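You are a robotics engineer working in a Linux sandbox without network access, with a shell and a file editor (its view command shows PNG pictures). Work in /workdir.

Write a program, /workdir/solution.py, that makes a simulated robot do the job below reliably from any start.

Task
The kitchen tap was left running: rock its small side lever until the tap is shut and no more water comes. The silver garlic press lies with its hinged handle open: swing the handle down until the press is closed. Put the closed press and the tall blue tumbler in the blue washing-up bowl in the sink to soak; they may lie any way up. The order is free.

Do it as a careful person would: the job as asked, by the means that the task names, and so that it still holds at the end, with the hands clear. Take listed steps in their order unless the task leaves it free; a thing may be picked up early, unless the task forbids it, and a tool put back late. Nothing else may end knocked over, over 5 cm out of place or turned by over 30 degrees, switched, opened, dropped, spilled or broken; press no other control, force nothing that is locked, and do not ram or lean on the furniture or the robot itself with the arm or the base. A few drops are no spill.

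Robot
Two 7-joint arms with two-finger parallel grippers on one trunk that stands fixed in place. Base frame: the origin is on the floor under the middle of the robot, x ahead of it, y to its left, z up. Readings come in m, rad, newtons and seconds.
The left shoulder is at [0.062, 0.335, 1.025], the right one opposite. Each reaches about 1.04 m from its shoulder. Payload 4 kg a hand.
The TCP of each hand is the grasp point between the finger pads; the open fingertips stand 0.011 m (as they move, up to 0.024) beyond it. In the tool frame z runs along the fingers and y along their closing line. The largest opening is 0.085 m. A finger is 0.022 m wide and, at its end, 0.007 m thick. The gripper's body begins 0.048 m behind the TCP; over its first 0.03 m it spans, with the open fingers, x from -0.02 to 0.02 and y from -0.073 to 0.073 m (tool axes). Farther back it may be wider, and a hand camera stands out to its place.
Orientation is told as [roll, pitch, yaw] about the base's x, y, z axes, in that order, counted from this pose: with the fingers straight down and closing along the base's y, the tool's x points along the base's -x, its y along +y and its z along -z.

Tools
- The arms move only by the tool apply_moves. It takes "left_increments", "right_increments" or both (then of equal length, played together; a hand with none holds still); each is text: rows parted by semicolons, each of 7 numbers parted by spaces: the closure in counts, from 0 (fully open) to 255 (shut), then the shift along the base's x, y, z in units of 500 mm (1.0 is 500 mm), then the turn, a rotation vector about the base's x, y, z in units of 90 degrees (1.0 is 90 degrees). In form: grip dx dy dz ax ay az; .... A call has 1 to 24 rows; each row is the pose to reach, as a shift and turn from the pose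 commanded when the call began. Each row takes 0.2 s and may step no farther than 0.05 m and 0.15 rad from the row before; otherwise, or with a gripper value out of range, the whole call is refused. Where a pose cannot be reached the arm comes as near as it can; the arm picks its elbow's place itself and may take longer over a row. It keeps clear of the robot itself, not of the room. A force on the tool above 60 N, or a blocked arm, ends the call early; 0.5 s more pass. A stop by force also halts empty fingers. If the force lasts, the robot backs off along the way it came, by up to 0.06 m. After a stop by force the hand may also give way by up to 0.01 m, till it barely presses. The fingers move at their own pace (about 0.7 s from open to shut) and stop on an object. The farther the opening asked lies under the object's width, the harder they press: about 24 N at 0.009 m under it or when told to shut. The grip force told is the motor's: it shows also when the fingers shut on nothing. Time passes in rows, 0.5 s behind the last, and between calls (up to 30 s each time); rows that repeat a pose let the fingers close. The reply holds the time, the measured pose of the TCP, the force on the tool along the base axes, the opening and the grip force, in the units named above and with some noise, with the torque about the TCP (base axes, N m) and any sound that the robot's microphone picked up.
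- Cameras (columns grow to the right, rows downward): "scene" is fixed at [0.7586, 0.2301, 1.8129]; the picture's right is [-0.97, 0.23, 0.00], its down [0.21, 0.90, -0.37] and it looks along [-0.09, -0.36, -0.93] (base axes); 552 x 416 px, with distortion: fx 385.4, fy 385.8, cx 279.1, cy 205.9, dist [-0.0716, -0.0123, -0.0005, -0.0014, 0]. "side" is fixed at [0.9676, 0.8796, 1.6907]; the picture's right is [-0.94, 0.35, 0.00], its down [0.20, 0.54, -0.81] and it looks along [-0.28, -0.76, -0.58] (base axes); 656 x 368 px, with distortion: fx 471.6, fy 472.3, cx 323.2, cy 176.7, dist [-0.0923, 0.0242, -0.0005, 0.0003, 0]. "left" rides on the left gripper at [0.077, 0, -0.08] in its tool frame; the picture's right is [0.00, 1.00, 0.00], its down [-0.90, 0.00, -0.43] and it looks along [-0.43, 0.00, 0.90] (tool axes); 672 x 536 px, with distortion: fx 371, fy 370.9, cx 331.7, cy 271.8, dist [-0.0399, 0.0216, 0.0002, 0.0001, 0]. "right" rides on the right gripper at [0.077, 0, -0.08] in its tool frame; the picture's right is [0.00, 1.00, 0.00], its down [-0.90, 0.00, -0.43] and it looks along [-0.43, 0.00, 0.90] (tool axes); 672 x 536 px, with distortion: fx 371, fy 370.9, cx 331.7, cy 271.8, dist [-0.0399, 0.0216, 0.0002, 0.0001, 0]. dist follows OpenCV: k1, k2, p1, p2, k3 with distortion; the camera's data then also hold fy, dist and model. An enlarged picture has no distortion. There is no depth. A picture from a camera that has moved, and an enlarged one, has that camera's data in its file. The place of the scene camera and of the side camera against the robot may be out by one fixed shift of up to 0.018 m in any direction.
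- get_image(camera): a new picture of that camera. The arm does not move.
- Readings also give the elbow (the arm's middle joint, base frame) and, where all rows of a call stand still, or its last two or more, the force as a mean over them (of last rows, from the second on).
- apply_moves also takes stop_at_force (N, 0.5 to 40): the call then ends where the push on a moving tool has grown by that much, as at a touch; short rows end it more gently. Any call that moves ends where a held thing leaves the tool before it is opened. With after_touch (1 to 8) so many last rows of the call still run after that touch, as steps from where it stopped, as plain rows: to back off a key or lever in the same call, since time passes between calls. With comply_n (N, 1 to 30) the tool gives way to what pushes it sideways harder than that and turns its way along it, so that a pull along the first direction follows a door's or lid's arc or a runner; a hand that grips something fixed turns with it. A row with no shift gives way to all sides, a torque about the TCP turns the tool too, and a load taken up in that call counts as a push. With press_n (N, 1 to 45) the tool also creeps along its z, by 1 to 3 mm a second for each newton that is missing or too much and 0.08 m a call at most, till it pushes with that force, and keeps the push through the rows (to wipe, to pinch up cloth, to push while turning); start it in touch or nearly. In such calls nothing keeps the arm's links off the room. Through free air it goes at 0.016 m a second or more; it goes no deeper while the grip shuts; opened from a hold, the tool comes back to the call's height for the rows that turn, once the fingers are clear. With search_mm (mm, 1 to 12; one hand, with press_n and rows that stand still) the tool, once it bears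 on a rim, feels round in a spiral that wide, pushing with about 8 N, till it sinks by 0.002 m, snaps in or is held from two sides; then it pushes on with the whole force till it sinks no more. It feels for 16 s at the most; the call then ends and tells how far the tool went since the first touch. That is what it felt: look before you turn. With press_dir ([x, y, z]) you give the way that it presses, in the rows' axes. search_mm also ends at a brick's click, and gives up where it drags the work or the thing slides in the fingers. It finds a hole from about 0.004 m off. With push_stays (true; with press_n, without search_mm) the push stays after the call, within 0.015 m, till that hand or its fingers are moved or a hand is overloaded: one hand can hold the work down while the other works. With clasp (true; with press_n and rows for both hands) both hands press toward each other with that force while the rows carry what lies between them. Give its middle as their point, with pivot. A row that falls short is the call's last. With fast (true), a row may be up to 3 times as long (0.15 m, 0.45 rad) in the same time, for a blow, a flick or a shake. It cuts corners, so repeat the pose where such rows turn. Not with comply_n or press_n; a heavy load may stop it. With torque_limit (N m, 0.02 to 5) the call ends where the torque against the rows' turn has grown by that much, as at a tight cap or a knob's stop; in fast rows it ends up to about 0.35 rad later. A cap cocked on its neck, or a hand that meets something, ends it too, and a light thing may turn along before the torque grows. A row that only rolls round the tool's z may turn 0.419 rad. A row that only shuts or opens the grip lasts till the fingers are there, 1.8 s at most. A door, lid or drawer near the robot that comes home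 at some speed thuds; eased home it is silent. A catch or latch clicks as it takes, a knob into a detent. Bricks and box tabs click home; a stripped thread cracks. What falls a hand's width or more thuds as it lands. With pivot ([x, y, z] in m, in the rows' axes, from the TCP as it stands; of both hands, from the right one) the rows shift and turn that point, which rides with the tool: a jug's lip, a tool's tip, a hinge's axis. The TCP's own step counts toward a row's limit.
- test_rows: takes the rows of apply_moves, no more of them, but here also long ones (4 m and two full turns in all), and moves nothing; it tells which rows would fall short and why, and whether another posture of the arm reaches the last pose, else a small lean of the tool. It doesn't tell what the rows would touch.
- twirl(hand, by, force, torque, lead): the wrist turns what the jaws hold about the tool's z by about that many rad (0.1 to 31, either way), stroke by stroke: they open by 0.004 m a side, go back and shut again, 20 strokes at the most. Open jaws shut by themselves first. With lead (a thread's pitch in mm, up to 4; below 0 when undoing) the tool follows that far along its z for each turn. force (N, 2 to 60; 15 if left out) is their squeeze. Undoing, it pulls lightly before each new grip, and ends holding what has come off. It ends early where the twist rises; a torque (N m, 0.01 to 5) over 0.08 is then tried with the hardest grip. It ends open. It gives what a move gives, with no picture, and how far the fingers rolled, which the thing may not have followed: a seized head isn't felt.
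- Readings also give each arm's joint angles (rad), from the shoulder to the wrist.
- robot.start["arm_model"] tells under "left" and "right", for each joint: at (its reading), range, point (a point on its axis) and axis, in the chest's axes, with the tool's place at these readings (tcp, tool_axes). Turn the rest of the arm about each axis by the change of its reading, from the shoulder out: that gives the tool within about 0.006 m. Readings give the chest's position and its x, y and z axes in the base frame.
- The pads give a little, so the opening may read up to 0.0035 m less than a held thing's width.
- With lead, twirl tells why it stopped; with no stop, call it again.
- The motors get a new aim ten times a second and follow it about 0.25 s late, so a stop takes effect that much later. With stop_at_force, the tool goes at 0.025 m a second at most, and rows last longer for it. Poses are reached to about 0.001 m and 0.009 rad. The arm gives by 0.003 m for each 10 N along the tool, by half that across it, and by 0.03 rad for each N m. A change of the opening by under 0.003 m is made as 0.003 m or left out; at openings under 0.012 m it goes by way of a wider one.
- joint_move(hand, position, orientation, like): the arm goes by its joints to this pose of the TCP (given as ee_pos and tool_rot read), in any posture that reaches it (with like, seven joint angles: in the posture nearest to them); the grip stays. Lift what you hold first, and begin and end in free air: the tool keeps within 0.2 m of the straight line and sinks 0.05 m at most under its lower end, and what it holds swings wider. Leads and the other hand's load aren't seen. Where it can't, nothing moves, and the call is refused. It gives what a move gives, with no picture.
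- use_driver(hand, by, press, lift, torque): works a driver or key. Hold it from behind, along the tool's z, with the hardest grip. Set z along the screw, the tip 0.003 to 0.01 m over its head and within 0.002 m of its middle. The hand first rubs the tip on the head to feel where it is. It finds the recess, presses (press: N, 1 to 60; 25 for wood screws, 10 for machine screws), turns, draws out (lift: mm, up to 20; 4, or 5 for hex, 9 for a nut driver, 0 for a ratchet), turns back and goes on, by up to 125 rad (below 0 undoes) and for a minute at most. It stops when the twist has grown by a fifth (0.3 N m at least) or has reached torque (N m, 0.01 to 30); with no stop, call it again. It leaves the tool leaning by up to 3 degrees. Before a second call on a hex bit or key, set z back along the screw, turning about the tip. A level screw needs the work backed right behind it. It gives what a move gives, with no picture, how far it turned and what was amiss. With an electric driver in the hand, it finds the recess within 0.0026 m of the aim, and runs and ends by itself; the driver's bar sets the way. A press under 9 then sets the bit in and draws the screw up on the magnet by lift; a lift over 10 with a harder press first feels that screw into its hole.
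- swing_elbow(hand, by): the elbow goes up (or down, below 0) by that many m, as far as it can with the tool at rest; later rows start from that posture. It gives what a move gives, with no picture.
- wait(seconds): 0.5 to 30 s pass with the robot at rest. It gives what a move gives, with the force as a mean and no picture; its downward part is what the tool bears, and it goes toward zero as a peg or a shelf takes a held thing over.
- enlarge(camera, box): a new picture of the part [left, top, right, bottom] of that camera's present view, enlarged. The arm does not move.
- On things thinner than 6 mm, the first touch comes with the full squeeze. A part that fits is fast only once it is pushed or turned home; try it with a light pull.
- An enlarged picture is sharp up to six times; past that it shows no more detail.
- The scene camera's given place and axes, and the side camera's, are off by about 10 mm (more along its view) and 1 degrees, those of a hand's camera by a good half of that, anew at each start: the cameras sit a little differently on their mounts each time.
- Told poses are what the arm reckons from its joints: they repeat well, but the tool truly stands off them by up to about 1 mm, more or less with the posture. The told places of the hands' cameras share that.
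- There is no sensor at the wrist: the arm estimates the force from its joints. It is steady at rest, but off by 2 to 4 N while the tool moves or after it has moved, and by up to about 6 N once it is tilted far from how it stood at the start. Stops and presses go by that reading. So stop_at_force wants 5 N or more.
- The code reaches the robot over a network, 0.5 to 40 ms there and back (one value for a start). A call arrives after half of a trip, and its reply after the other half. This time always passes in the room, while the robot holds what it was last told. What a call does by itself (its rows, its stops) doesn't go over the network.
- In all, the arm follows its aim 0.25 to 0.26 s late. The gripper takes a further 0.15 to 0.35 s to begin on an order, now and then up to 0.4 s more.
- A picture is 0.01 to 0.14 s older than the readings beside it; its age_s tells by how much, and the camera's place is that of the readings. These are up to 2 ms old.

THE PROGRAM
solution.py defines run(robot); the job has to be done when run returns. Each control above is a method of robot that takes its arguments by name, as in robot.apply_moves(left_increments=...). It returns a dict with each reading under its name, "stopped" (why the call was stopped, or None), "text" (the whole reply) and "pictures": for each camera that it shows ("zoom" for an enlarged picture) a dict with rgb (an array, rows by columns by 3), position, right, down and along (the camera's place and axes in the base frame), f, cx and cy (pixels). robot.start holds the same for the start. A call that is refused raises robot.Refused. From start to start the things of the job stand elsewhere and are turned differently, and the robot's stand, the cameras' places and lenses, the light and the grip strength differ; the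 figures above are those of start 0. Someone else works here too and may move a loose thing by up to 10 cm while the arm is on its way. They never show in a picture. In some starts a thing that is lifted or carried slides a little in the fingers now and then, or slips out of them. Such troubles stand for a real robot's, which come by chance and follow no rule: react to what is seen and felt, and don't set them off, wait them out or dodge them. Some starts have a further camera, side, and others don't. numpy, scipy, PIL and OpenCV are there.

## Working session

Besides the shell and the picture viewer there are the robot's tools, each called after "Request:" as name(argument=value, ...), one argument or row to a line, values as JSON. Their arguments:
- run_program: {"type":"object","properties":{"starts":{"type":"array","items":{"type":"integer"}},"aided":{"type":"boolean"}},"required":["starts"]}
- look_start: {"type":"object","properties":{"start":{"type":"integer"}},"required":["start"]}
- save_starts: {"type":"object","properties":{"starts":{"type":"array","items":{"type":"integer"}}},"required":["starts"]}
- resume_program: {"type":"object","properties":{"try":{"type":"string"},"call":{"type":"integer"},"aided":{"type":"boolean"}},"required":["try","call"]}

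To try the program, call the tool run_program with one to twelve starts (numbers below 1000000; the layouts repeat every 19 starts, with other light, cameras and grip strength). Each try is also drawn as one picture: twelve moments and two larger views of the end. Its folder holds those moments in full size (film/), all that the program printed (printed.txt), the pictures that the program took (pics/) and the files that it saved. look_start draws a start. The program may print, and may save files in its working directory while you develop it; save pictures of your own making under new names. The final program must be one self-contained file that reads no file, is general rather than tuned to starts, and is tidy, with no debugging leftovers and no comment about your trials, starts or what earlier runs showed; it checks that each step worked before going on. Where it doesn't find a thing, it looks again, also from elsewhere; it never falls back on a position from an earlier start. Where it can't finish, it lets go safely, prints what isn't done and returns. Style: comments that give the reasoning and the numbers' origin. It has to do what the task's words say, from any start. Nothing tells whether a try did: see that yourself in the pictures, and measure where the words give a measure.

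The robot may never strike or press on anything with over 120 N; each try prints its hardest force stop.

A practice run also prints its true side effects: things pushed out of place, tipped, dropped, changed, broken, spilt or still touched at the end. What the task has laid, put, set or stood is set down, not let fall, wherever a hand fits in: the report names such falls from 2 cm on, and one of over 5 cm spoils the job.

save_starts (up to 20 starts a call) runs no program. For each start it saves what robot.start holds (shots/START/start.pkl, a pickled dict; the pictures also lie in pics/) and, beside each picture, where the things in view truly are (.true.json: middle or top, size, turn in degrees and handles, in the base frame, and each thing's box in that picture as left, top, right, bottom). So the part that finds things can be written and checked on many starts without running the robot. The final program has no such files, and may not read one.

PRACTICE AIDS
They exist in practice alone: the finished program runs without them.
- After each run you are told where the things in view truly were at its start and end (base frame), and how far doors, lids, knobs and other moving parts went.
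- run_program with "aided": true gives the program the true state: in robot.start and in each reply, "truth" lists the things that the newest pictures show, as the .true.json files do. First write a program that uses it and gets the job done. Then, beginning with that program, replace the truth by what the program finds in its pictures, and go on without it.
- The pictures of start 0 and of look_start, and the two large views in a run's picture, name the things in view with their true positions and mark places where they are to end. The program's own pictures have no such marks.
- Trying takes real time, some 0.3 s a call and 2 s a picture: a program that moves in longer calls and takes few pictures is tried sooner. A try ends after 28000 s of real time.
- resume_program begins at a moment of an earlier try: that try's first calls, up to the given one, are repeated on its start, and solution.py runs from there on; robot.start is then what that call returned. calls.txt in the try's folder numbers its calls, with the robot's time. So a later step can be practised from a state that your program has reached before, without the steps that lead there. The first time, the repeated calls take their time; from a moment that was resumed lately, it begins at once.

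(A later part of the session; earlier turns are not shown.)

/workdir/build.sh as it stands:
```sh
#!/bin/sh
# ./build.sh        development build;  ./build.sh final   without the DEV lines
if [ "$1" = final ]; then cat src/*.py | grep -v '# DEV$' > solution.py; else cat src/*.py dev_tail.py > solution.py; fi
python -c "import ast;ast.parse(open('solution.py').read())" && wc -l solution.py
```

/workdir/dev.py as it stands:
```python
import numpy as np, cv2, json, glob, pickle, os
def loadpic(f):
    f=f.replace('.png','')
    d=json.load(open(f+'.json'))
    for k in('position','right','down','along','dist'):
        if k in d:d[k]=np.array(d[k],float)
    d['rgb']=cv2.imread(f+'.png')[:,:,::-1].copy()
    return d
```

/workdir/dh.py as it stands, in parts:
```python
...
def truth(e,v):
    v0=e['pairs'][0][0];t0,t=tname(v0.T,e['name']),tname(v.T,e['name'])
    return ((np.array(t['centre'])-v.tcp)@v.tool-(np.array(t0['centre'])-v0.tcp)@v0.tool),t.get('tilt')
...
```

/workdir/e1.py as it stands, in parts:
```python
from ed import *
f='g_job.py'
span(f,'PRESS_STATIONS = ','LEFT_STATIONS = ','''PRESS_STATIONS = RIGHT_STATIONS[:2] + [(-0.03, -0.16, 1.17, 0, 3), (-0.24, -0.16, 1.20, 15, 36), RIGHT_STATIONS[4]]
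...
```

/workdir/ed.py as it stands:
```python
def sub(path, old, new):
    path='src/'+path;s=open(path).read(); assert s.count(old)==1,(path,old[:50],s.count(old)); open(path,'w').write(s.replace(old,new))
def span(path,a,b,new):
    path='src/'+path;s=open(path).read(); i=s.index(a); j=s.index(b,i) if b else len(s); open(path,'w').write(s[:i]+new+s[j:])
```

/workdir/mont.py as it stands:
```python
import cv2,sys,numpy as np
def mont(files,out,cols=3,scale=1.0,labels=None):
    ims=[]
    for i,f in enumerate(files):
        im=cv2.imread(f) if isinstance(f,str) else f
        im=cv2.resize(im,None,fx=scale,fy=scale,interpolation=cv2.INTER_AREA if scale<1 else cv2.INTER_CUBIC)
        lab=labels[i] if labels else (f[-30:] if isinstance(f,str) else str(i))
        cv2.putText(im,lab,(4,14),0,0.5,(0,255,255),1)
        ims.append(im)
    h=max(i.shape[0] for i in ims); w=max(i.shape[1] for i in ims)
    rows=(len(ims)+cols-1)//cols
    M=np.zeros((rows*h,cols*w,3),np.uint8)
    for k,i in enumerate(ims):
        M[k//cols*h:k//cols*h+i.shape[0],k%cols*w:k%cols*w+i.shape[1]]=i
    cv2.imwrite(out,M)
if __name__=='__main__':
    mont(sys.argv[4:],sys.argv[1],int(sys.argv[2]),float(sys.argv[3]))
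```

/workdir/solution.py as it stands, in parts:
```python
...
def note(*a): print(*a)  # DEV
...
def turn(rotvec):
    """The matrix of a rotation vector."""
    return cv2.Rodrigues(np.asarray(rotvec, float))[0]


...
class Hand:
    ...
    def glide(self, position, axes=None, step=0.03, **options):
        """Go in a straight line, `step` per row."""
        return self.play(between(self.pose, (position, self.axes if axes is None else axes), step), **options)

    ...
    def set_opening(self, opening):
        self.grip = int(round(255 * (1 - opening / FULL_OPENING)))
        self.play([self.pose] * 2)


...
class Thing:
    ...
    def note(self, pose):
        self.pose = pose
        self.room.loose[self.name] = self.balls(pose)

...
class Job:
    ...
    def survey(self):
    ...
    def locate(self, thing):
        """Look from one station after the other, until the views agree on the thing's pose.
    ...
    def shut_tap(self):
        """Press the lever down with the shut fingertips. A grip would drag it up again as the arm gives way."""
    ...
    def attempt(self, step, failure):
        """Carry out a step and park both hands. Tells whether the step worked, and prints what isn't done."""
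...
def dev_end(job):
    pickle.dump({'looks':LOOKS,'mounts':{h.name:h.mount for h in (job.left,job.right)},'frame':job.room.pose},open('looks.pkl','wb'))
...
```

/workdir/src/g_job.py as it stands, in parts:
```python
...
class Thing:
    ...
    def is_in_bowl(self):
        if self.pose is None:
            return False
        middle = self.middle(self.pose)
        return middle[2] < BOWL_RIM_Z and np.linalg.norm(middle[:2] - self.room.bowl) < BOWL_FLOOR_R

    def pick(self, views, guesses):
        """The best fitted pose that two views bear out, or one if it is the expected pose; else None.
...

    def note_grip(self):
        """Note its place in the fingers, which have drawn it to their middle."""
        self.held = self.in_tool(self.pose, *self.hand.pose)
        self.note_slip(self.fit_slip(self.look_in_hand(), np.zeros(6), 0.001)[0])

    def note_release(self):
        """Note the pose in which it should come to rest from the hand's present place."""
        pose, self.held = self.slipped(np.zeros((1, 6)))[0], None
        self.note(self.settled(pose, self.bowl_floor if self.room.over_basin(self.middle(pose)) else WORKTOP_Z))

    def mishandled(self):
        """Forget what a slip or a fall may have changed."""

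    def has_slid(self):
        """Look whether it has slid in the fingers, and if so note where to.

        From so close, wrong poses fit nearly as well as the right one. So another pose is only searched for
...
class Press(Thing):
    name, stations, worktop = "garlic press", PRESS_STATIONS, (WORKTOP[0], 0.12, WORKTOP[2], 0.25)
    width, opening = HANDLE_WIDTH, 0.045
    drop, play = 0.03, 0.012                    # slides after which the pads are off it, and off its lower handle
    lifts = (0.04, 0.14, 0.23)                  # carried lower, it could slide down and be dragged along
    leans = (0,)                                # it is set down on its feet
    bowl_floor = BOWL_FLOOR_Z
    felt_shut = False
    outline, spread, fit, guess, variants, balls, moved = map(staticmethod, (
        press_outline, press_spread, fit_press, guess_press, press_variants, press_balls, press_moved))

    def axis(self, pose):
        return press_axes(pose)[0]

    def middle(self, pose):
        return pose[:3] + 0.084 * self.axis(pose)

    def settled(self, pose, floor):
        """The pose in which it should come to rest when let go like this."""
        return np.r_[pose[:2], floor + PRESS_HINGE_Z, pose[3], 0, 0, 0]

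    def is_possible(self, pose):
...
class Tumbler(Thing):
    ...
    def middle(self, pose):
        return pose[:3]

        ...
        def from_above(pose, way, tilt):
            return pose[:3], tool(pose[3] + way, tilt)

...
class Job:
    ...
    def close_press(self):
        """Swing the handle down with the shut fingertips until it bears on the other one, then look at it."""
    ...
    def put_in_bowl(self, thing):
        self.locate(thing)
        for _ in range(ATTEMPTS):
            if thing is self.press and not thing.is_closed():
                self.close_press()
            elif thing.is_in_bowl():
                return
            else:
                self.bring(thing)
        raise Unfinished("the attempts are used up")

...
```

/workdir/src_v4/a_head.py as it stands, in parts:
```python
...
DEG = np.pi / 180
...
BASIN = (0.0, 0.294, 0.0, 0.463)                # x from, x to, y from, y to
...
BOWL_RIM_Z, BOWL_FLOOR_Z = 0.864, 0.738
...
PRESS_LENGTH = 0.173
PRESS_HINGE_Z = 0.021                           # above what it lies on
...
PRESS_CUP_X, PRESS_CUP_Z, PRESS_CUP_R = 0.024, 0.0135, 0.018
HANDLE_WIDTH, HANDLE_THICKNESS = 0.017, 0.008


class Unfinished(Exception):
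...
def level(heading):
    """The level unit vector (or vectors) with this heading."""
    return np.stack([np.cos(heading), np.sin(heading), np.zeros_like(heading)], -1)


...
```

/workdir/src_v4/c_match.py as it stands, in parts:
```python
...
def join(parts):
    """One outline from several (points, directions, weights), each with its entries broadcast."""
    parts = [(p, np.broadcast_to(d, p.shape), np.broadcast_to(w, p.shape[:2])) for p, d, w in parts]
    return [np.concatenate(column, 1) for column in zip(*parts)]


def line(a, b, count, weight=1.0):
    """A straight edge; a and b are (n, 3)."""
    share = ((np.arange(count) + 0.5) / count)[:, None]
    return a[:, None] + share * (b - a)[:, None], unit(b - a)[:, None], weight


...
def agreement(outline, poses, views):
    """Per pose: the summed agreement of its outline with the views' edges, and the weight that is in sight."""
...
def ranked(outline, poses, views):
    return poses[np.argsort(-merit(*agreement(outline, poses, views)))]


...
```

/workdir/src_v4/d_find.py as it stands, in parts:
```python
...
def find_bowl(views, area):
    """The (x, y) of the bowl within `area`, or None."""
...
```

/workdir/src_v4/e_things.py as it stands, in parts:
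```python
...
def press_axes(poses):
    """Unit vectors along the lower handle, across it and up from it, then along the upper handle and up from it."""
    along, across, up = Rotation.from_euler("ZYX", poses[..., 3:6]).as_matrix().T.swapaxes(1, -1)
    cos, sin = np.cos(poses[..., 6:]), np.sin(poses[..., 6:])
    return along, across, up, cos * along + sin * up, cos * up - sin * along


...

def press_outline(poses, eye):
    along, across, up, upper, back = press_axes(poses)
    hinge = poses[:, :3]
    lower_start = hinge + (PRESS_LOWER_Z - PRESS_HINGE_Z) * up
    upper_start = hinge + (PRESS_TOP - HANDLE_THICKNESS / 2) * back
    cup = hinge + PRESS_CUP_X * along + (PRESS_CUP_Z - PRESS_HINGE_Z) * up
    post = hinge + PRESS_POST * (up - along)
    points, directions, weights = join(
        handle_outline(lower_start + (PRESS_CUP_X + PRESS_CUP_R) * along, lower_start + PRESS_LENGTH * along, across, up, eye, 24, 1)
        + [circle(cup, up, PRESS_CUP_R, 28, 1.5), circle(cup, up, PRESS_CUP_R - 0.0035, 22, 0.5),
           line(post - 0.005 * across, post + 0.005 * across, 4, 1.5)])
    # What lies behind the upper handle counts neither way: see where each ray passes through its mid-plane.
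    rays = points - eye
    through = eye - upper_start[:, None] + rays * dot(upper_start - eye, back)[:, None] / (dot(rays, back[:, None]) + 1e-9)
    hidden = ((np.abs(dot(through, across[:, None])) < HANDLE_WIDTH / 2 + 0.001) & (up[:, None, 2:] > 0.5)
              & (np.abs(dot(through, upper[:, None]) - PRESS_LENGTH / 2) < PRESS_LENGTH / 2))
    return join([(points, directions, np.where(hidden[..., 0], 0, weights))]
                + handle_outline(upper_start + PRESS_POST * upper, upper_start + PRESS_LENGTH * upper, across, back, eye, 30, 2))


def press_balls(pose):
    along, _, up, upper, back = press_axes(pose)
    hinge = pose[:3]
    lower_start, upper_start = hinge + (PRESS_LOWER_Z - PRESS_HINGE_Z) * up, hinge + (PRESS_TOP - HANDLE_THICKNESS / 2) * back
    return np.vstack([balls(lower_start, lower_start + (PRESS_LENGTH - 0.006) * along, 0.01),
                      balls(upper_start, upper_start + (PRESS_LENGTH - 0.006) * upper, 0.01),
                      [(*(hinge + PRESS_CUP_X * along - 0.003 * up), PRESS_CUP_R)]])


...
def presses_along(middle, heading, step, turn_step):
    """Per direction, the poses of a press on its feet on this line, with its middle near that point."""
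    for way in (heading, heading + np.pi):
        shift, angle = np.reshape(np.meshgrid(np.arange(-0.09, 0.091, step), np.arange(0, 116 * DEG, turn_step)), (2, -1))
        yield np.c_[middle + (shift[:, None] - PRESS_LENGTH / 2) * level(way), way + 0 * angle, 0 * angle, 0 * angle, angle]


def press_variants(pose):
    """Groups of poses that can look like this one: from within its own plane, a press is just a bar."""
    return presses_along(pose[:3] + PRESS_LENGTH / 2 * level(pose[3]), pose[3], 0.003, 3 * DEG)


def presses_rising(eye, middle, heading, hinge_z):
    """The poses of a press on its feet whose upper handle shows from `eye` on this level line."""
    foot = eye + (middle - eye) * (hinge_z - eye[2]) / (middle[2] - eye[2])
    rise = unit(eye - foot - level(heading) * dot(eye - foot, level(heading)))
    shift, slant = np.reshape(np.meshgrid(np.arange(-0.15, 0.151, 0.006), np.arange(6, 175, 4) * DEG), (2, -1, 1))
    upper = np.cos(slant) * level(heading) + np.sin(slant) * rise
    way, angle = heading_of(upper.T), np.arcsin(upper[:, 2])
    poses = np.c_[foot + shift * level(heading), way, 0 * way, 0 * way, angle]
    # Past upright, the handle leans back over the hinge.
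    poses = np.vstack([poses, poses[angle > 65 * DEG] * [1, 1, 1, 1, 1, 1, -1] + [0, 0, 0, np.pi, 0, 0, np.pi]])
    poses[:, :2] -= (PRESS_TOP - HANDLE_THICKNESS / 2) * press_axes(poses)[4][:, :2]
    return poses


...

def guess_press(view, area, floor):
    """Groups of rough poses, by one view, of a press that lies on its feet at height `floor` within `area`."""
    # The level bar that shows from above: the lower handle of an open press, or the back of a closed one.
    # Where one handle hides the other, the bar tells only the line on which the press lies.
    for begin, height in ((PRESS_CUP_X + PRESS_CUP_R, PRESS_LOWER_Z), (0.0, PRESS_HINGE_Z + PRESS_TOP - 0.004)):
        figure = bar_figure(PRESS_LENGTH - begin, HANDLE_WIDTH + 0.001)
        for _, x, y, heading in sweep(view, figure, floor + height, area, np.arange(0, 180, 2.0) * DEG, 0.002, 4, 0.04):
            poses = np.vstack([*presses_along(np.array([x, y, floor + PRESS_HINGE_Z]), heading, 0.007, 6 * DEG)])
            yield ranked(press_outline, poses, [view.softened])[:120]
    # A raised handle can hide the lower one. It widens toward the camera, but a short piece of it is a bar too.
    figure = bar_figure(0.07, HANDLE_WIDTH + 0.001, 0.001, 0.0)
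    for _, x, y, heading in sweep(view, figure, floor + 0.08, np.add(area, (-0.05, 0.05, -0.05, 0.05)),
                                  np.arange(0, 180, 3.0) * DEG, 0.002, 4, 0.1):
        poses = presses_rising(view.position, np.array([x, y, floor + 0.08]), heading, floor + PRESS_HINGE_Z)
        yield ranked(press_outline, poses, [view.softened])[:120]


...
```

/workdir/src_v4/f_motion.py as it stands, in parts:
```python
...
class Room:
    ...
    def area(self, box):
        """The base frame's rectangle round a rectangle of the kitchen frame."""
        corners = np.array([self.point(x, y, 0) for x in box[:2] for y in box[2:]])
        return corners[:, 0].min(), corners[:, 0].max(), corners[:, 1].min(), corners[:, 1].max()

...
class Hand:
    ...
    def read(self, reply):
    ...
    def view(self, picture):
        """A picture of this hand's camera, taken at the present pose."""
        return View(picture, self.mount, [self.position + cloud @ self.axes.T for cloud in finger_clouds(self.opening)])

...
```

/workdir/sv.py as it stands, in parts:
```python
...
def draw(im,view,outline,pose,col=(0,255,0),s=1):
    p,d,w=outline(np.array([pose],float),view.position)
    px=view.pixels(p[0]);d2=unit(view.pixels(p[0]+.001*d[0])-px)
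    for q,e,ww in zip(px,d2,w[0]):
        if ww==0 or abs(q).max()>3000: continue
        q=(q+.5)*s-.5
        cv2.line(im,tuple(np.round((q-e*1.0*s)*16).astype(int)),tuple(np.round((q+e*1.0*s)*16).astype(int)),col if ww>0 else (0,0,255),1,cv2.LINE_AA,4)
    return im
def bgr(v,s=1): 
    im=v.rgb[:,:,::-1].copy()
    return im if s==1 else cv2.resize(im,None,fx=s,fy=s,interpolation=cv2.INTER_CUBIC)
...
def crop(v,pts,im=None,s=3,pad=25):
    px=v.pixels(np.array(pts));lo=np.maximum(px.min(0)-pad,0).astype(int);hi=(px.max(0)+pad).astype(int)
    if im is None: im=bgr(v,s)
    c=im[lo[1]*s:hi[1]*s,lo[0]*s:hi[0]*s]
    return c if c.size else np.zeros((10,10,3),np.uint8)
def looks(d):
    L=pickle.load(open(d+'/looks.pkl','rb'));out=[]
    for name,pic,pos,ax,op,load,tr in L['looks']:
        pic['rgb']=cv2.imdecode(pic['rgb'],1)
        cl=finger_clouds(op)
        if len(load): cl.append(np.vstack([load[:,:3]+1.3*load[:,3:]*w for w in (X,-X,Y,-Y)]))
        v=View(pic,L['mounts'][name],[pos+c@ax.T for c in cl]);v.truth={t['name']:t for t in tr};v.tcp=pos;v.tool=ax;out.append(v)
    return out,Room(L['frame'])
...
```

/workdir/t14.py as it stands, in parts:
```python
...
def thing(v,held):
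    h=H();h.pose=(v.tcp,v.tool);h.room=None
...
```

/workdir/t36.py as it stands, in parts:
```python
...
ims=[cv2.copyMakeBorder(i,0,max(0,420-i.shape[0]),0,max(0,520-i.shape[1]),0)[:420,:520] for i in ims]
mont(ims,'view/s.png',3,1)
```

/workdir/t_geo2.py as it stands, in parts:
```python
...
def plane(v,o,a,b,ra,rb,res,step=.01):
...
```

```bash
cd /workdir && for s in 30 31 33; do echo == $s; grep -nE 'STAGED|FOUND|LOOK.*\||set down|SLID|unsure|FAILED' runs/021_start$s/log.txt | sed -n '/STAGED DROP/,$p' | cut -c1-150; done; ls runs/021_start30 runs/021_start30/pics | tail -22
```

```text
== 30
137:STAGED DROP
142:LOOK 25 r | handle -0.0 | press [0.772, 0.061, 0.752] -144.0 90
== 31
142:STAGED DROP
147:LOOK 25 r | handle 0.0 | press [0.782, -0.003, 0.752] 21.0 90
203:FOUND garlic press [ 0.706  -0.0389  0.759   0.3627  0.      0.      0.0042]
236:FOUND garlic press [ 0.6981 -0.0407  0.759   0.3414  0.      0.      0.0664]
259:FOUND tumbler [0.5585 0.1015 1.003  0.     0.    ]
291:STAGED LYING
295:LOOK 42 l | tumbler [0.555, 0.144, 0.935] -88.0 87
306:FOUND tumbler [0.5526 0.145  0.935  6.2813 1.5411]
329:LOOK 52 l | tumbler [0.555, 0.144, 0.952] -88.0 87
332:SLID [12.7639 -0.5216  2.1959] [-2.1936  0.3594 -0.2082] 0.87
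334:LOOK 54 l | tumbler [0.555, 0.144, 0.953] -88.0 87
338:LOOK 56 l | tumbler [0.574, 0.082, 0.951] -108.0 87
342:LOOK 58 l | tumbler [0.67, 0.058, 0.952] -108.0 87
346:LOOK 60 l | tumbler [0.767, 0.032, 0.952] -108.0 87
352:LOOK 62 l | tumbler [0.762, 0.021, 0.917] -175.0 90
356:set down [-0.0033  0.0018 -0.0051]
362:LOOK 64 l | press [0.782, -0.003, 0.752] 22.0 90 | tumbler [0.796, 0.016, 0.79] -172.0 85
387:FOUND tumbler [0.7956 0.0167 0.7894 4.805  1.4951]
== 33
146:STAGED DROP
151:LOOK 25 r | handle -0.0 | press [0.769, 0.068, 0.752] -145.0 90
182:FOUND garlic press [0.7028 0.0269 0.759  0.6312 0.     0.     0.0626]
216:FOUND garlic press [0.7033 0.0272 0.759  0.636  0.     0.     0.0579]
245:FOUND tumbler [0.5432 0.4574 1.003  0.     0.    ]
277:STAGED LYING
280:TRAVEL FAILED [0.4683 0.4024 1.26  ]
283:LOOK 41 l | tumbler [0.555, 0.47, 0.937] 94.0 87
298:FOUND tumbler [0.5546 0.4699 0.935  0.0105 1.5411]
320:LOOK 51 l | tumbler [0.554, 0.47, 1.08] 94.0 87
324:LOOK 53 l | tumbler [0.558, 0.358, 1.079] 87.0 87
328:LOOK 55 l | tumbler [0.56, 0.246, 1.078] 80.0 87
332:LOOK 57 l | tumbler [0.562, 0.134, 1.08] 73.0 87
333:LOOK 58 r | tumbler [0.562, 0.135, 1.08] 73.0 87
336:LOOK 59 l | tumbler [0.647, 0.111, 1.079] 73.0 87
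340:LOOK 61 l | tumbler [0.731, 0.085, 1.079] 73.0 87
345:LOOK 63 l | tumbler [0.761, 0.073, 0.919] 27.0 89
349:set down [-0.0048  0.0016 -0.0026]
355:LOOK 65 l | press [0.77, 0.068, 0.752] -145.0 90 | tumbler [0.792, 0.073, 0.792] 27.0 89
381:FOUND tumbler [0.7916 0.0741 0.79   5.1737 1.5228]
122_right.json
122_right.png
125_right.json
125_right.png
128_right.json
128_right.png
131_right.json
131_right.png
133_right.json
133_right.png
136_right.json
136_right.png
139_right.json
139_right.png
142_right.json
142_right.png
144_right.json
144_right.png
147_right.json
147_right.png
149_right.json
149_right.png
```

View /workdir/runs/021_start31/film.png

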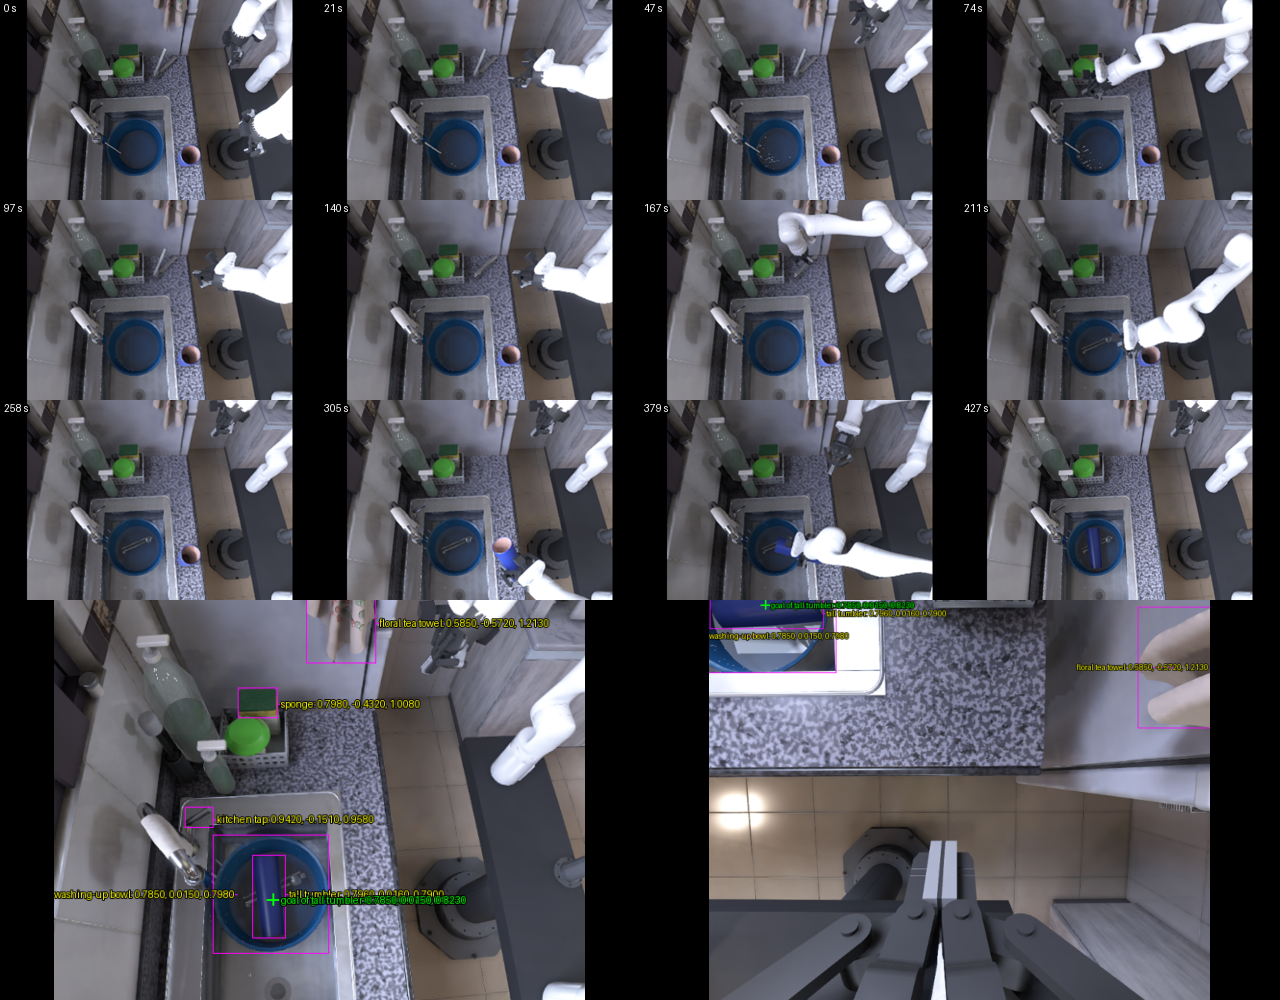

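```bash
cd /workdir && cat > e2.py <<'EOF'
from ed import *
f='e_things.py'
span(f,'def press_variants(pose):','def presses_rising','''def with_tipped(groups, fallen):
    """These groups of poses and, after a fall, the same with the press on either side, nearly shut."""
    for poses in groups:
        yield poses
        if fallen:
            # It then rests on its cup and its handles' ends. The bar that was seen lies 4 mm off its line.
            poses = poses[poses[:, 6] < 31 * DEG]
            across = np.c_[level(poses[:, 3] + 90 * DEG), np.zeros((len(poses), 4))]
            yield np.vstack([poses + aside * across + np.array([0, 0, 0, 0, 3.6, roll, 0]) * DEG
                             for aside in (-0.004, 0, 0.004) for roll in (90, -90)])


def press_variants(pose, fallen):
    """Groups of poses that can look like this one: from within its own plane, a press is just a bar."""
    return with_tipped(presses_along(pose[:3] + PRESS_LENGTH / 2 * level(pose[3]), pose[3], 0.003, 3 * DEG), fallen)


''')
sub(f,'''def guess_press(view, area, floor):
    """Groups of rough poses, by one view, of a press that lies on its feet at height `floor` within `area`."""''','''def guess_press(view, area, floor, fallen):
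    """Groups of rough poses, by one view, of a press that lies at height `floor` within `area`."""''')
sub(f,'''            poses = np.vstack([*presses_along(np.array([x, y, floor + PRESS_HINGE_Z]), heading, 0.007, 6 * DEG)])
            yield ranked(press_outline, poses, [view.softened])[:120]
''','''            on_feet = np.vstack([*presses_along(np.array([x, y, floor + PRESS_HINGE_Z]), heading, 0.007, 6 * DEG)])
            for poses in with_tipped([on_feet], fallen):
                yield ranked(press_outline, poses, [view.softened])[:120]
''')
f='g_job.py'
sub(f,'''    width, opening = HANDLE_WIDTH, 0.045
''','')
sub(f,'''    leans = (0,)                                # it is set down on its feet
    bowl_floor = BOWL_FLOOR_Z
    felt_shut = False
    outline, spread, fit, guess, variants, balls, moved = map(staticmethod, (
        press_outline, press_spread, fit_press, guess_press, press_variants, press_balls, press_moved))

''','''    leans = (0,)                                # it is set down as it lay
    bowl_floor = BOWL_FLOOR_Z
    felt_shut = fallen = False
    outline, spread, fit, balls, moved = map(staticmethod, (press_outline, press_spread, fit_press, press_balls, press_moved))

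    @property
    def width(self):
        """On its side it is gripped across both handles, which also closes it."""
        return PRESS_SHUT_HEIGHT if self.is_tipped() else HANDLE_WIDTH

    @property
    def opening(self):
        return 0.07 if self.is_tipped() else 0.045

    def guess(self, view, area, floor):
        return guess_press(view, area, floor, self.fallen)

    def variants(self, pose):
        return press_variants(pose, self.fallen)

''')
sub(f,'''        return np.r_[pose[:2], floor + PRESS_HINGE_Z, pose[3], 0, 0, 0]
''','''        return np.r_[pose[:2], floor + PRESS_HINGE_Z, pose[3], self.pose[4:6], 0]
''')
sub(f,'''    def mishandled(self):
        self.felt_shut = False

    def is_closed(self):
        return self.felt_shut or self.is_in_bowl() and self.pose[6] < 6 * DEG
''','''    def note_grip(self):
        self.felt_shut, self.pose = True, np.r_[self.pose[:6], 0]
        super().note_grip()

    def mishandled(self):
        self.felt_shut, self.fallen = False, True

    def is_tipped(self):
        return abs(self.pose[5]) > 45 * DEG

    def is_open(self):
        return not (self.felt_shut or self.is_in_bowl() and self.pose[6] < 6 * DEG)
''')
sub(f,'''            if thing is self.press and not thing.is_closed():
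                self.close_press()
            elif thing.is_in_bowl():
                return
''','''            is_open = thing is self.press and thing.is_open()
            if is_open and not thing.is_tipped():
                self.close_press()
            elif thing.is_in_bowl() and not is_open:
                return
''')
sub('a_head.py','''HANDLE_WIDTH, HANDLE_THICKNESS = 0.017, 0.008
''','''HANDLE_WIDTH, HANDLE_THICKNESS = 0.017, 0.008
PRESS_SHUT_HEIGHT = 0.026                       # over both handles
''')
EOF
python e2.py && cat > t42.py <<'EOF'
from sv import *
d=sys.argv[1];ids=list(map(int,sys.argv[2:]))
V,room=looks(d);V=[V[i] for i in ids]
class H: pass
h=H();h.room=room;p=Press(h);p.fallen=True;p.pose=np.zeros(7)
room.bowl=find_bowl(V,room.area((BASIN[1] / 2 - 0.03, BASIN[1] / 2 + 0.03, 0.11, BASIN[3] - 0.11)))
t=time.time();G=[]
for v in V: G+=p.guess(v,np.repeat(room.bowl, 2) + [-0.05, 0.05, -0.05, 0.05],p.bowl_floor)
t1=time.time()
pose=p.pick(V,G);print(pose,None if pose is None else p.middle(pose),t1-t,time.time()-t1,V[0].truth.get('garlic press',{}).get('centre'))
if pose is not None:
    print([np.divide(*agreement(press_outline,pose[None],[v])) for v in V])
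    mont([crop(v,press_balls(pose)[:,:3],draw(bgr(v,3),v,press_outline,pose,s=3)) for v in V],'view/s.png',3,1)
EOF
python t42.py runs/021_start31 25 26 27; python t42.py runs/021_start33 25 26 27;  ls runs/021_start30
```

```text
None None 9.701473951339722 8.365594863891602 [0.782, -0.003, 0.752]
[0.8327 0.1209 0.759  3.8204 0.0628 1.5708 0.0776] [0.7675 0.0682 0.7537] 9.730180263519287 8.185026168823242 [0.769, 0.068, 0.752]
[array([0.5215]), array([0.4233]), array([0.483])]
calls.txt
film
film.png
log.txt
pics
printed.txt
solution.py
```

View /workdir/view/s.png

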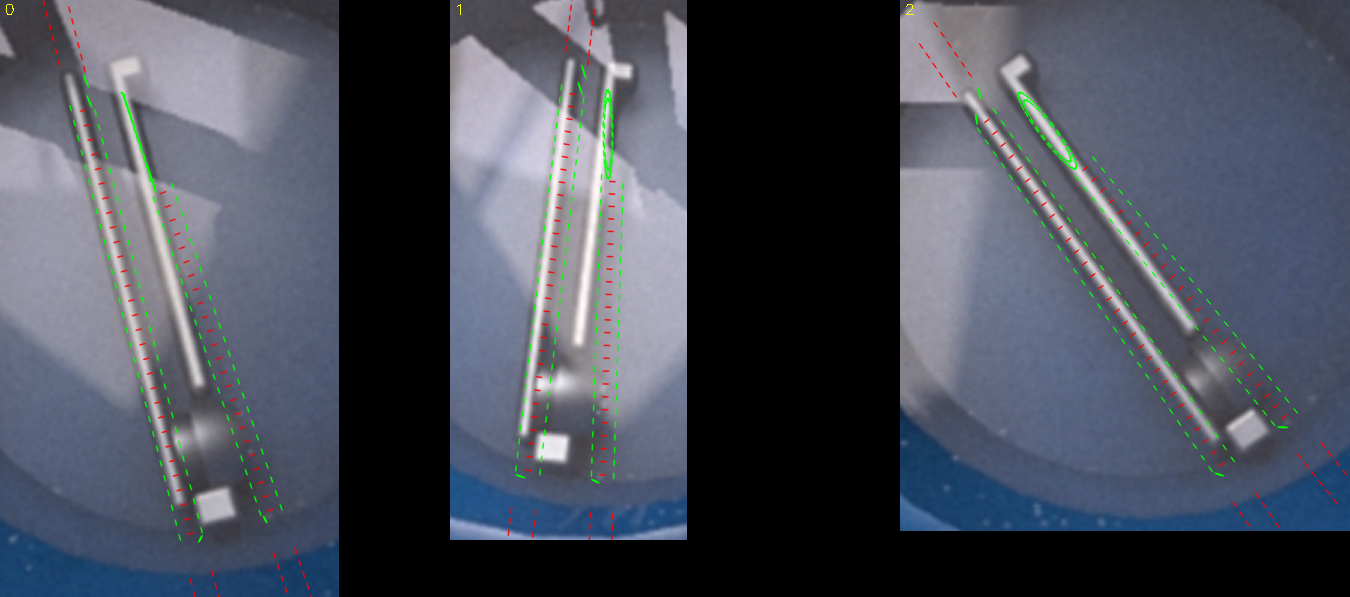

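```bash
cd /workdir && cat > t43.py <<'EOF'
from sv import *
ims=[]
for d,i,c,yaw in (('runs/021_start33',25,[0.769,0.068,0.752],-145),('runs/021_start33',27,[0.769,0.068,0.752],-145),('runs/021_start31',25,[0.782,-0.003,0.752],21),('runs/021_start31',27,[0.782,-0.003,0.752],21)):
    V,room=looks(d);v=V[i]
    h=(yaw+180 if yaw<0 else yaw)*DEG
    u=level(h);w=level(h+90*DEG)
    a,b=np.meshgrid(np.arange(-.11,.11,.0002),np.arange(-.03,.03,.0002))
    g=np.array(c)+a[...,None]*u+b[...,None]*w;g[...,2]=.738+.0225-a*.064
    im=v.from_above(g)[0][:,:,::-1].copy()
    for k in range(0,1100,50): cv2.line(im,(k,0),(k,10),(0,255,0),1)
    for k in range(0,300,25): cv2.line(im,(0,k),(10 if k%50 else 20,k),(0,255,0),1)
    ims.append(im)
cv2.imwrite('view/s.png',np.vstack(ims))
EOF
python t43.py
```

```text
(no output)
```

View /workdir/view/s.png

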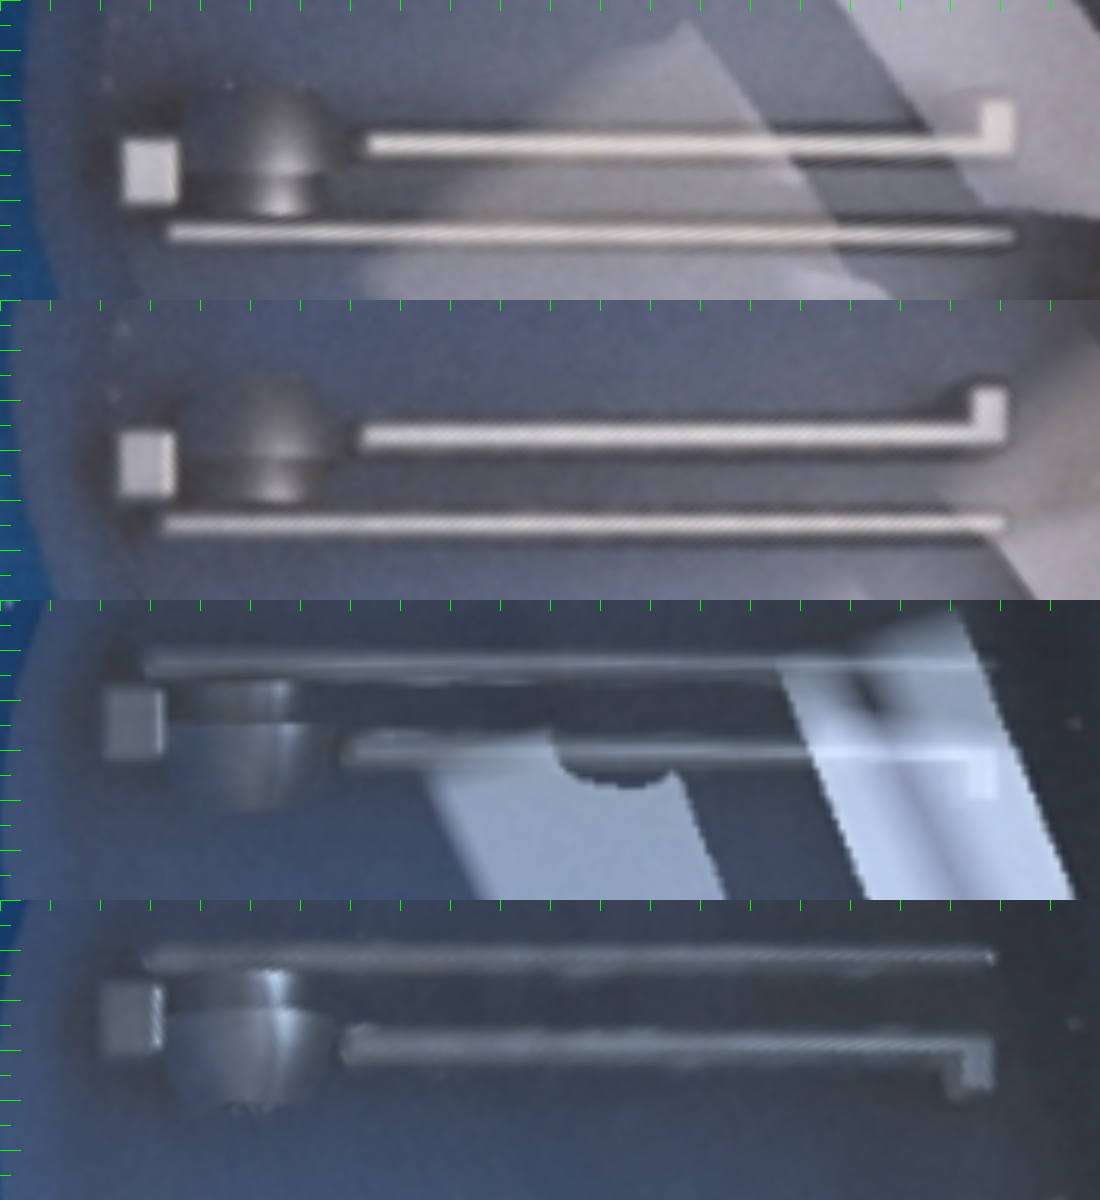

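```bash
cd /workdir && cat > e3.py <<'EOF'
from ed import *
f='e_things.py'
sub(f,'''def press_outline(poses, eye):
    along, across, up, upper, back = press_axes(poses)
''','''def upright_outline(poses, eye):
    along, across, up, upper, back = press_axes(poses)
''')
sub(f,'''def press_balls(pose):''','''def tipped_outline(poses):
    """On its side, the press shows flat faces that lie in one plane. Edges are (x, z, x, z, count, weight) in mm."""
    along, across, up, upper, back = press_axes(poses)
    origin = poses[:, :3] + np.sign(across[:, 2:]) * HANDLE_WIDTH / 2 * across
    upper_handle = [(4, 5.7, 173, 5.7, 28, 1), (4, 10.3, 173, 10.3, 28, 1), (180, 8, 200, 8, 8, -1)]
    lower_handle = [(44, -7.3, 173, -7.3, 22, 1), (44, -12, 166, -12, 22, 1), (44, -8, 44, -11, 2, 2), (12, -12, 36, -12, 8, -1)]
    foot = [(173, -8, 173, -18, 3, 2), (166.5, -13, 166.5, -18, 2, 2), (167, -19, 172, -19, 2, 2)]
    post = [(-5.5, -10, -5.5, 2, 3, 2), (5.5, -10, 5.5, 2, 3, 2), (-5, -11, 5, -11, 3, 2), (-5, 2.5, 5, 2.5, 3, 2)]
    return join([line(origin + (x0 * x + z0 * z) / 1000, origin + (x1 * x + z1 * z) / 1000, count, weight)
                 for edges, x, z in ((upper_handle, upper, back), (lower_handle + foot + post, along, up))
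                 for x0, z0, x1, z1, count, weight in edges])


def is_tipped(poses):
    return np.abs(poses[..., 5]) > 45 * DEG


def press_outline(poses, eye):
    upright, tipped = upright_outline(poses, eye), is_tipped(poses)[:, None]
    if not tipped.any():
        return upright
    return join([(points, directions, weights * holds)
                 for (points, directions, weights), holds in ((upright, ~tipped), (tipped_outline(poses), tipped))])


def press_balls(pose):''')
f='g_job.py'
sub(f,'''    def is_tipped(self):
        return abs(self.pose[5]) > 45 * DEG

''','')
s=open('src/g_job.py').read().replace('self.is_tipped()','is_tipped(self.pose)').replace('thing.is_tipped()','is_tipped(thing.pose)');open('src/g_job.py','w').write(s)
EOF
python e3.py;python t42.py runs/021_start33 25 26 27; python t42.py runs/021_start31 25 26 27
```

```text
[ 0.698   0.0277  0.759   0.6155  0.0628 -1.5708  0.0037] [0.7665 0.0761 0.7537] 10.29519534111023 10.953459024429321 [0.769, 0.068, 0.752]
[array([0.9828]), array([0.9151]), array([0.7825])]
[ 0.7071 -0.0421  0.759   0.3671  0.0628  1.5708  0.    ] [ 0.7854 -0.012   0.7537] 10.755105257034302 11.701093435287476 [0.782, -0.003, 0.752]
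[array([0.7748]), array([0.457]), array([0.9087])]
```

View /workdir/view/s.png

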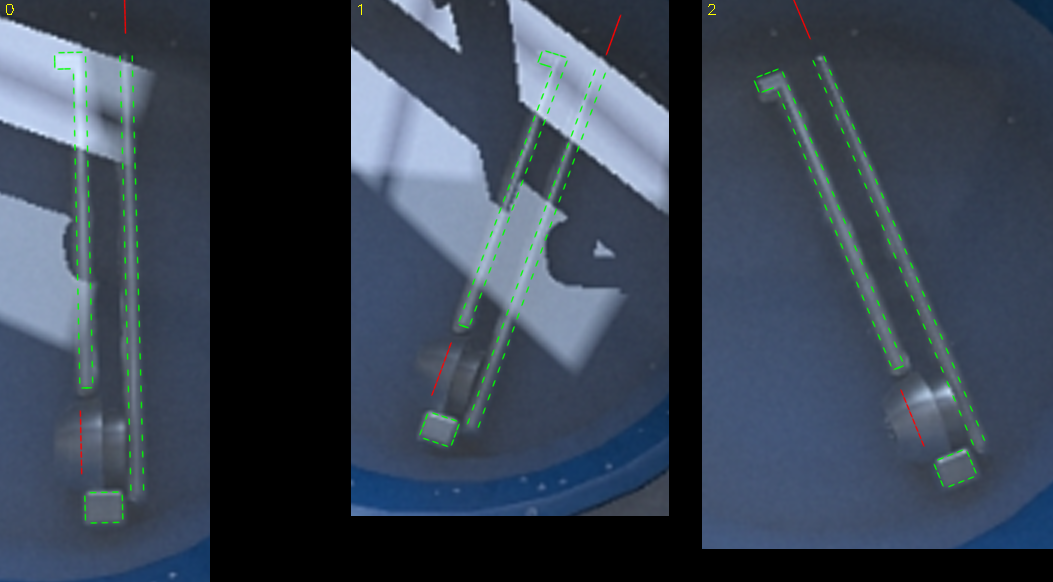

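```bash
cd /workdir && cat t35.py bench.py mkbench.py | head -80; cat > exp_tail.py <<'EOF'

def run(robot):
    job = Job(robot)
    job.survey(); job.shut_tap()
    # staged: the press falls onto the worktop, rolled
    press, hand = job.press, job.right
    job.locate(press); job.close_press()
    def short(thing):
        hand.glide(hand.position + 0.05 * Z)
        along = level(press.pose[3])
        sign = np.sign(np.cross(along, Z) @ -X) 
        pivot = hand.position
        hand.glide(pivot, turn(sign * 35 * DEG * along) @ hand.axes)
        hand.set_opening(0.06); hand.glide(hand.position + 0.05 * Z); hand.set_opening(0.0); note('STAGED DROP')
        del job.carry
        return False
    job.carry = short
    job.attempt(partial(job.put_in_bowl, job.press), "press")
    dev_end(job)
EOF
./build.sh && cat exp_tail.py >> solution.py
```

```text
from bench import *
k=int(sys.argv[1])
for n,(b,vs,room,p) in enumerate(load(lambda b:b['mean']>.3 and (len(sys.argv)<3 or re.search(sys.argv[2],b['d'])))):
    if n%2!=k: continue
    tp=b['pose'];sink=tp[2]<.85;t0=time.time();p.pose=tp+[.5,0,0,0,0,0,0] if tp[6]<.3 else None
    g=[x for v in vs for x in (p.guess(v,np.repeat(room.bowl,2)+[-.05,.05,-.05,.05],p.bowl_floor) if sink else p.guess(v,room.area(p.worktop),WORKTOP_Z))]
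    t1=time.time();r=p.pick(vs,g)
    print(b['d'].replace('_start','/'),'%dv'%len(vs)+'S'*int(sink)+'O'*int(tp[6]>.3),'NONE' if r is None else '%.0f'%(1000*p.distance(r,tp)),end='; ',flush=True)
print('%.0f+%.0fs'%(t1-t0,time.time()-t1))
from sv import *
import re
class H: pass
def load(sel=lambda b:True):
    for b in pickle.load(open('bench.pkl','rb')):
        if not sel(b): continue
        vs=[]
        for rgb,f,c,dist,pos,ax,hid in b['views']:
            v=View.__new__(View);v.rgb,v.focal,v.centre,v.dist,v.position,v.axes,v.hidden=rgb,f,c,dist,pos,ax,hid;vs.append(v)
        room=Room(b['frame']);room.bowl=b['bowl'];h=H();h.room=room
        yield b,vs,room,Press(h)
# collect press-locate episodes on the worktop into one pickle
from ds import *
B=[]
for d in sorted(glob.glob('runs/01[3-9]_start*'))+sorted(glob.glob('runs/02*_start*')):
    try: V,room,E=episodes(d)
    except Exception as e: print(d,e);continue
    if d.endswith('019_start17'): E=[([11,12,13,14],None)]
    done=set()
    for ids,f in E:
        if len(ids)<2: continue
        vs=[V[i] for i in ids]
        if 'garlic press' not in vs[-1].T: continue
        tp=tpose(vs[-1].T);key=tuple(tp.round(3))
        if key in done: continue
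        done.add(key);r=refine(press_outline,vs,tp,(.002,.002,0,.01,0,0,.01))
        B.append(dict(d=d[5:],ids=ids,views=[(v.rgb,v.focal,v.centre,v.dist,v.position,v.axes,v.hidden) for v in vs],pose=r[0],mean=r[2],frame=room.pose,bowl=room.bowl))
pickle.dump(B,open('bench.pkl','wb'));print(len(B),[(b['d'],len(b['ids']),round(b['mean'],2)) for b in B if b['mean']<.5])
1641 solution.py
```

Request:
run_program(
  starts=[32,33,35],
  aided=true,
)

```text
start 32: the program ran to its end; ended at 426 s after 145 calls; force stops 0; side effects: none; picture: runs/022_start32/film.png
truly, at the start (base frame, m): kitchen tap middle [0.948, -0.101, 0.965], turned to 14.0 degrees (shut 0.0, open 40.0); garlic press handle middle [0.57, -0.284, 0.988], turned to 59.9 degrees (shut 0.0, open 115.0); garlic press middle [0.588, -0.334, 0.916], turned 20.0 degrees; washing-up bowl middle [0.785, 0.065, 0.798], turned 180.0 degrees; tall tumbler middle [0.51, 0.446, 1.003], turned 125.0 degrees; floral tea towel middle [0.585, -0.521, 1.213], its own corners [[0.584, -0.535, 1.485], [0.655, -0.552, 1.194], [0.596, -0.524, 0.989], [0.491, -0.556, 1.106]], 11% lying open; small pot holder middle [0.576, -0.543, 1.361], its own corners [[0.575, -0.545, 1.424], [0.522, -0.529, 1.361], [0.577, -0.541, 1.301], [0.632, -0.542, 1.363]], 34% lying open
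truly, at the end (base frame, m): kitchen tap middle [0.942, -0.101, 0.958], turned to -0.0 degrees (shut 0.0, open 40.0); garlic press handle middle [0.771, 0.059, 0.764], turned to -0.0 degrees (shut 0.0, open 115.0); garlic press middle [0.783, 0.065, 0.751], turned 119.0 degrees; washing-up bowl middle [0.785, 0.065, 0.798], turned 180.0 degrees; tall tumbler middle [0.51, 0.446, 1.003], turned 125.0 degrees; floral tea towel middle [0.585, -0.521, 1.213], its own corners [[0.584, -0.535, 1.485], [0.655, -0.552, 1.194], [0.596, -0.524, 0.989], [0.491, -0.556, 1.106]], 11% lying open; small pot holder middle [0.576, -0.543, 1.361], its own corners [[0.575, -0.545, 1.424], [0.522, -0.529, 1.361], [0.577, -0.541, 1.301], [0.632, -0.542, 1.363]], 34% lying open; mug middle [0.717, 0.481, 0.952], turned 140.0 degrees; pot holder middle [0.769, -0.531, 1.402], its own corners [[0.77, -0.535, 1.487], [0.708, -0.506, 1.397], [0.772, -0.547, 1.323], [0.821, -0.492, 1.397]], 40% lying open; sponge middle [0.798, -0.381, 1.008]
truly, parts that move: kitchen tap turns from 0 (shut) to 40 (open) degrees: 14 at the start, -0 to 14 on the way, -0 at the end; garlic press handle turns from 0 (shut) to 115 (open) degrees: 59.9 at the start, -0 to 59.9 on the way, -0 at the end; hand soap bottle pump slides from 0 (shut) to 14 (open) mm: -0 at the start, -0 to -0 on the way, -0 at the end; dish soap bottle pump slides from 0 (shut) to 14 (open) mm: -0 at the start, -0 to -0 on the way, -0 at the end

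start 33: the program ran to its end; ended at 588 s after 199 calls; force stops 0; side effects: none; picture: runs/022_start33/film.png
truly, at the start (base frame, m): kitchen tap middle [0.948, -0.101, 0.965], turned to 14.0 degrees (shut 0.0, open 40.0); garlic press handle middle [0.546, -0.223, 0.988], turned to 59.9 degrees (shut 0.0, open 115.0); garlic press middle [0.575, -0.267, 0.916], turned 33.0 degrees; washing-up bowl middle [0.785, 0.065, 0.798], turned 180.0 degrees; tall tumbler middle [0.543, 0.459, 1.003], turned 114.0 degrees; floral tea towel middle [0.585, -0.522, 1.213], its own corners [[0.584, -0.535, 1.485], [0.655, -0.552, 1.194], [0.596, -0.524, 0.989], [0.491, -0.556, 1.106]], 11% lying open
truly, at the end (base frame, m): kitchen tap middle [0.942, -0.101, 0.958], turned to -0.0 degrees (shut 0.0, open 40.0); garlic press handle middle [0.77, 0.056, 0.764], turned to 0.1 degrees (shut 0.0, open 115.0); garlic press middle [0.782, 0.062, 0.751], turned 119.0 degrees; washing-up bowl middle [0.785, 0.065, 0.798], turned 180.0 degrees; tall tumbler middle [0.543, 0.459, 1.003], turned 114.0 degrees; floral tea towel middle [0.585, -0.522, 1.213], its own corners [[0.584, -0.535, 1.485], [0.655, -0.552, 1.194], [0.596, -0.524, 0.989], [0.491, -0.556, 1.106]], 11% lying open; mug middle [0.717, 0.48, 0.952], turned 140.0 degrees; pot holder middle [0.769, -0.532, 1.402], its own corners [[0.769, -0.535, 1.487], [0.708, -0.506, 1.397], [0.772, -0.548, 1.323], [0.821, -0.493, 1.397]], 40% lying open; sponge middle [0.798, -0.382, 1.008]
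truly, parts that move: kitchen tap turns from 0 (shut) to 40 (open) degrees: 14 at the start, -0 to 14 on the way, -0 at the end; garlic press handle turns from 0 (shut) to 115 (open) degrees: 59.9 at the start, -0 to 59.9 on the way, 0.1 at the end; hand soap bottle pump slides from 0 (shut) to 14 (open) mm: -0 at the start, -0 to -0 on the way, -0 at the end; dish soap bottle pump slides from 0 (shut) to 14 (open) mm: -0 at the start, -0 to -0 on the way, -0 at the end

start 35: the program ran to its end; ended at 400 s after 139 calls; force stops 0; side effects: none; picture: runs/022_start35/film.png
truly, at the start (base frame, m): kitchen tap middle [0.948, -0.101, 0.965], turned to 14.0 degrees (shut 0.0, open 40.0); garlic press handle middle [0.562, -0.222, 0.988], turned to 59.9 degrees (shut 0.0, open 115.0); garlic press middle [0.614, -0.211, 0.916], turned 102.0 degrees; washing-up bowl middle [0.785, 0.065, 0.798], turned 180.0 degrees; tall tumbler middle [0.531, 0.435, 1.003], turned -89.0 degrees; floral tea towel middle [0.585, -0.522, 1.213], its own corners [[0.584, -0.535, 1.485], [0.655, -0.552, 1.194], [0.596, -0.524, 0.989], [0.491, -0.556, 1.106]], 11% lying open
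truly, at the end (base frame, m): kitchen tap middle [0.942, -0.101, 0.958], turned to -0.0 degrees (shut 0.0, open 40.0); garlic press handle middle [0.77, 0.057, 0.764], turned to -0.0 degrees (shut 0.0, open 115.0); garlic press middle [0.781, 0.064, 0.751], turned 118.0 degrees; washing-up bowl middle [0.785, 0.065, 0.798], turned 180.0 degrees; tall tumbler middle [0.531, 0.435, 1.003], turned -89.0 degrees; floral tea towel middle [0.585, -0.522, 1.213], its own corners [[0.584, -0.535, 1.485], [0.655, -0.552, 1.194], [0.596, -0.524, 0.989], [0.491, -0.556, 1.106]], 11% lying open; small pot holder middle [0.576, -0.544, 1.361], its own corners [[0.575, -0.545, 1.424], [0.522, -0.529, 1.361], [0.577, -0.541, 1.301], [0.631, -0.542, 1.363]], 34% lying open; mug middle [0.717, 0.48, 0.952], turned 140.0 degrees; pot holder middle [0.769, -0.532, 1.402], its own corners [[0.769, -0.535, 1.487], [0.708, -0.506, 1.397], [0.772, -0.548, 1.323], [0.821, -0.493, 1.397]], 40% lying open; sponge middle [0.798, -0.382, 1.008]
truly, parts that move: kitchen tap turns from 0 (shut) to 40 (open) degrees: 14 at the start, -0 to 14 on the way, -0 at the end; garlic press handle turns from 0 (shut) to 115 (open) degrees: 59.9 at the start, -0 to 59.9 on the way, -0 at the end; hand soap bottle pump slides from 0 (shut) to 14 (open) mm: -0 at the start, -0 to -0 on the way, -0 at the end; dish soap bottle pump slides from 0 (shut) to 14 (open) mm: -0 at the start, -0 to -0 on the way, -0 at the end
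```

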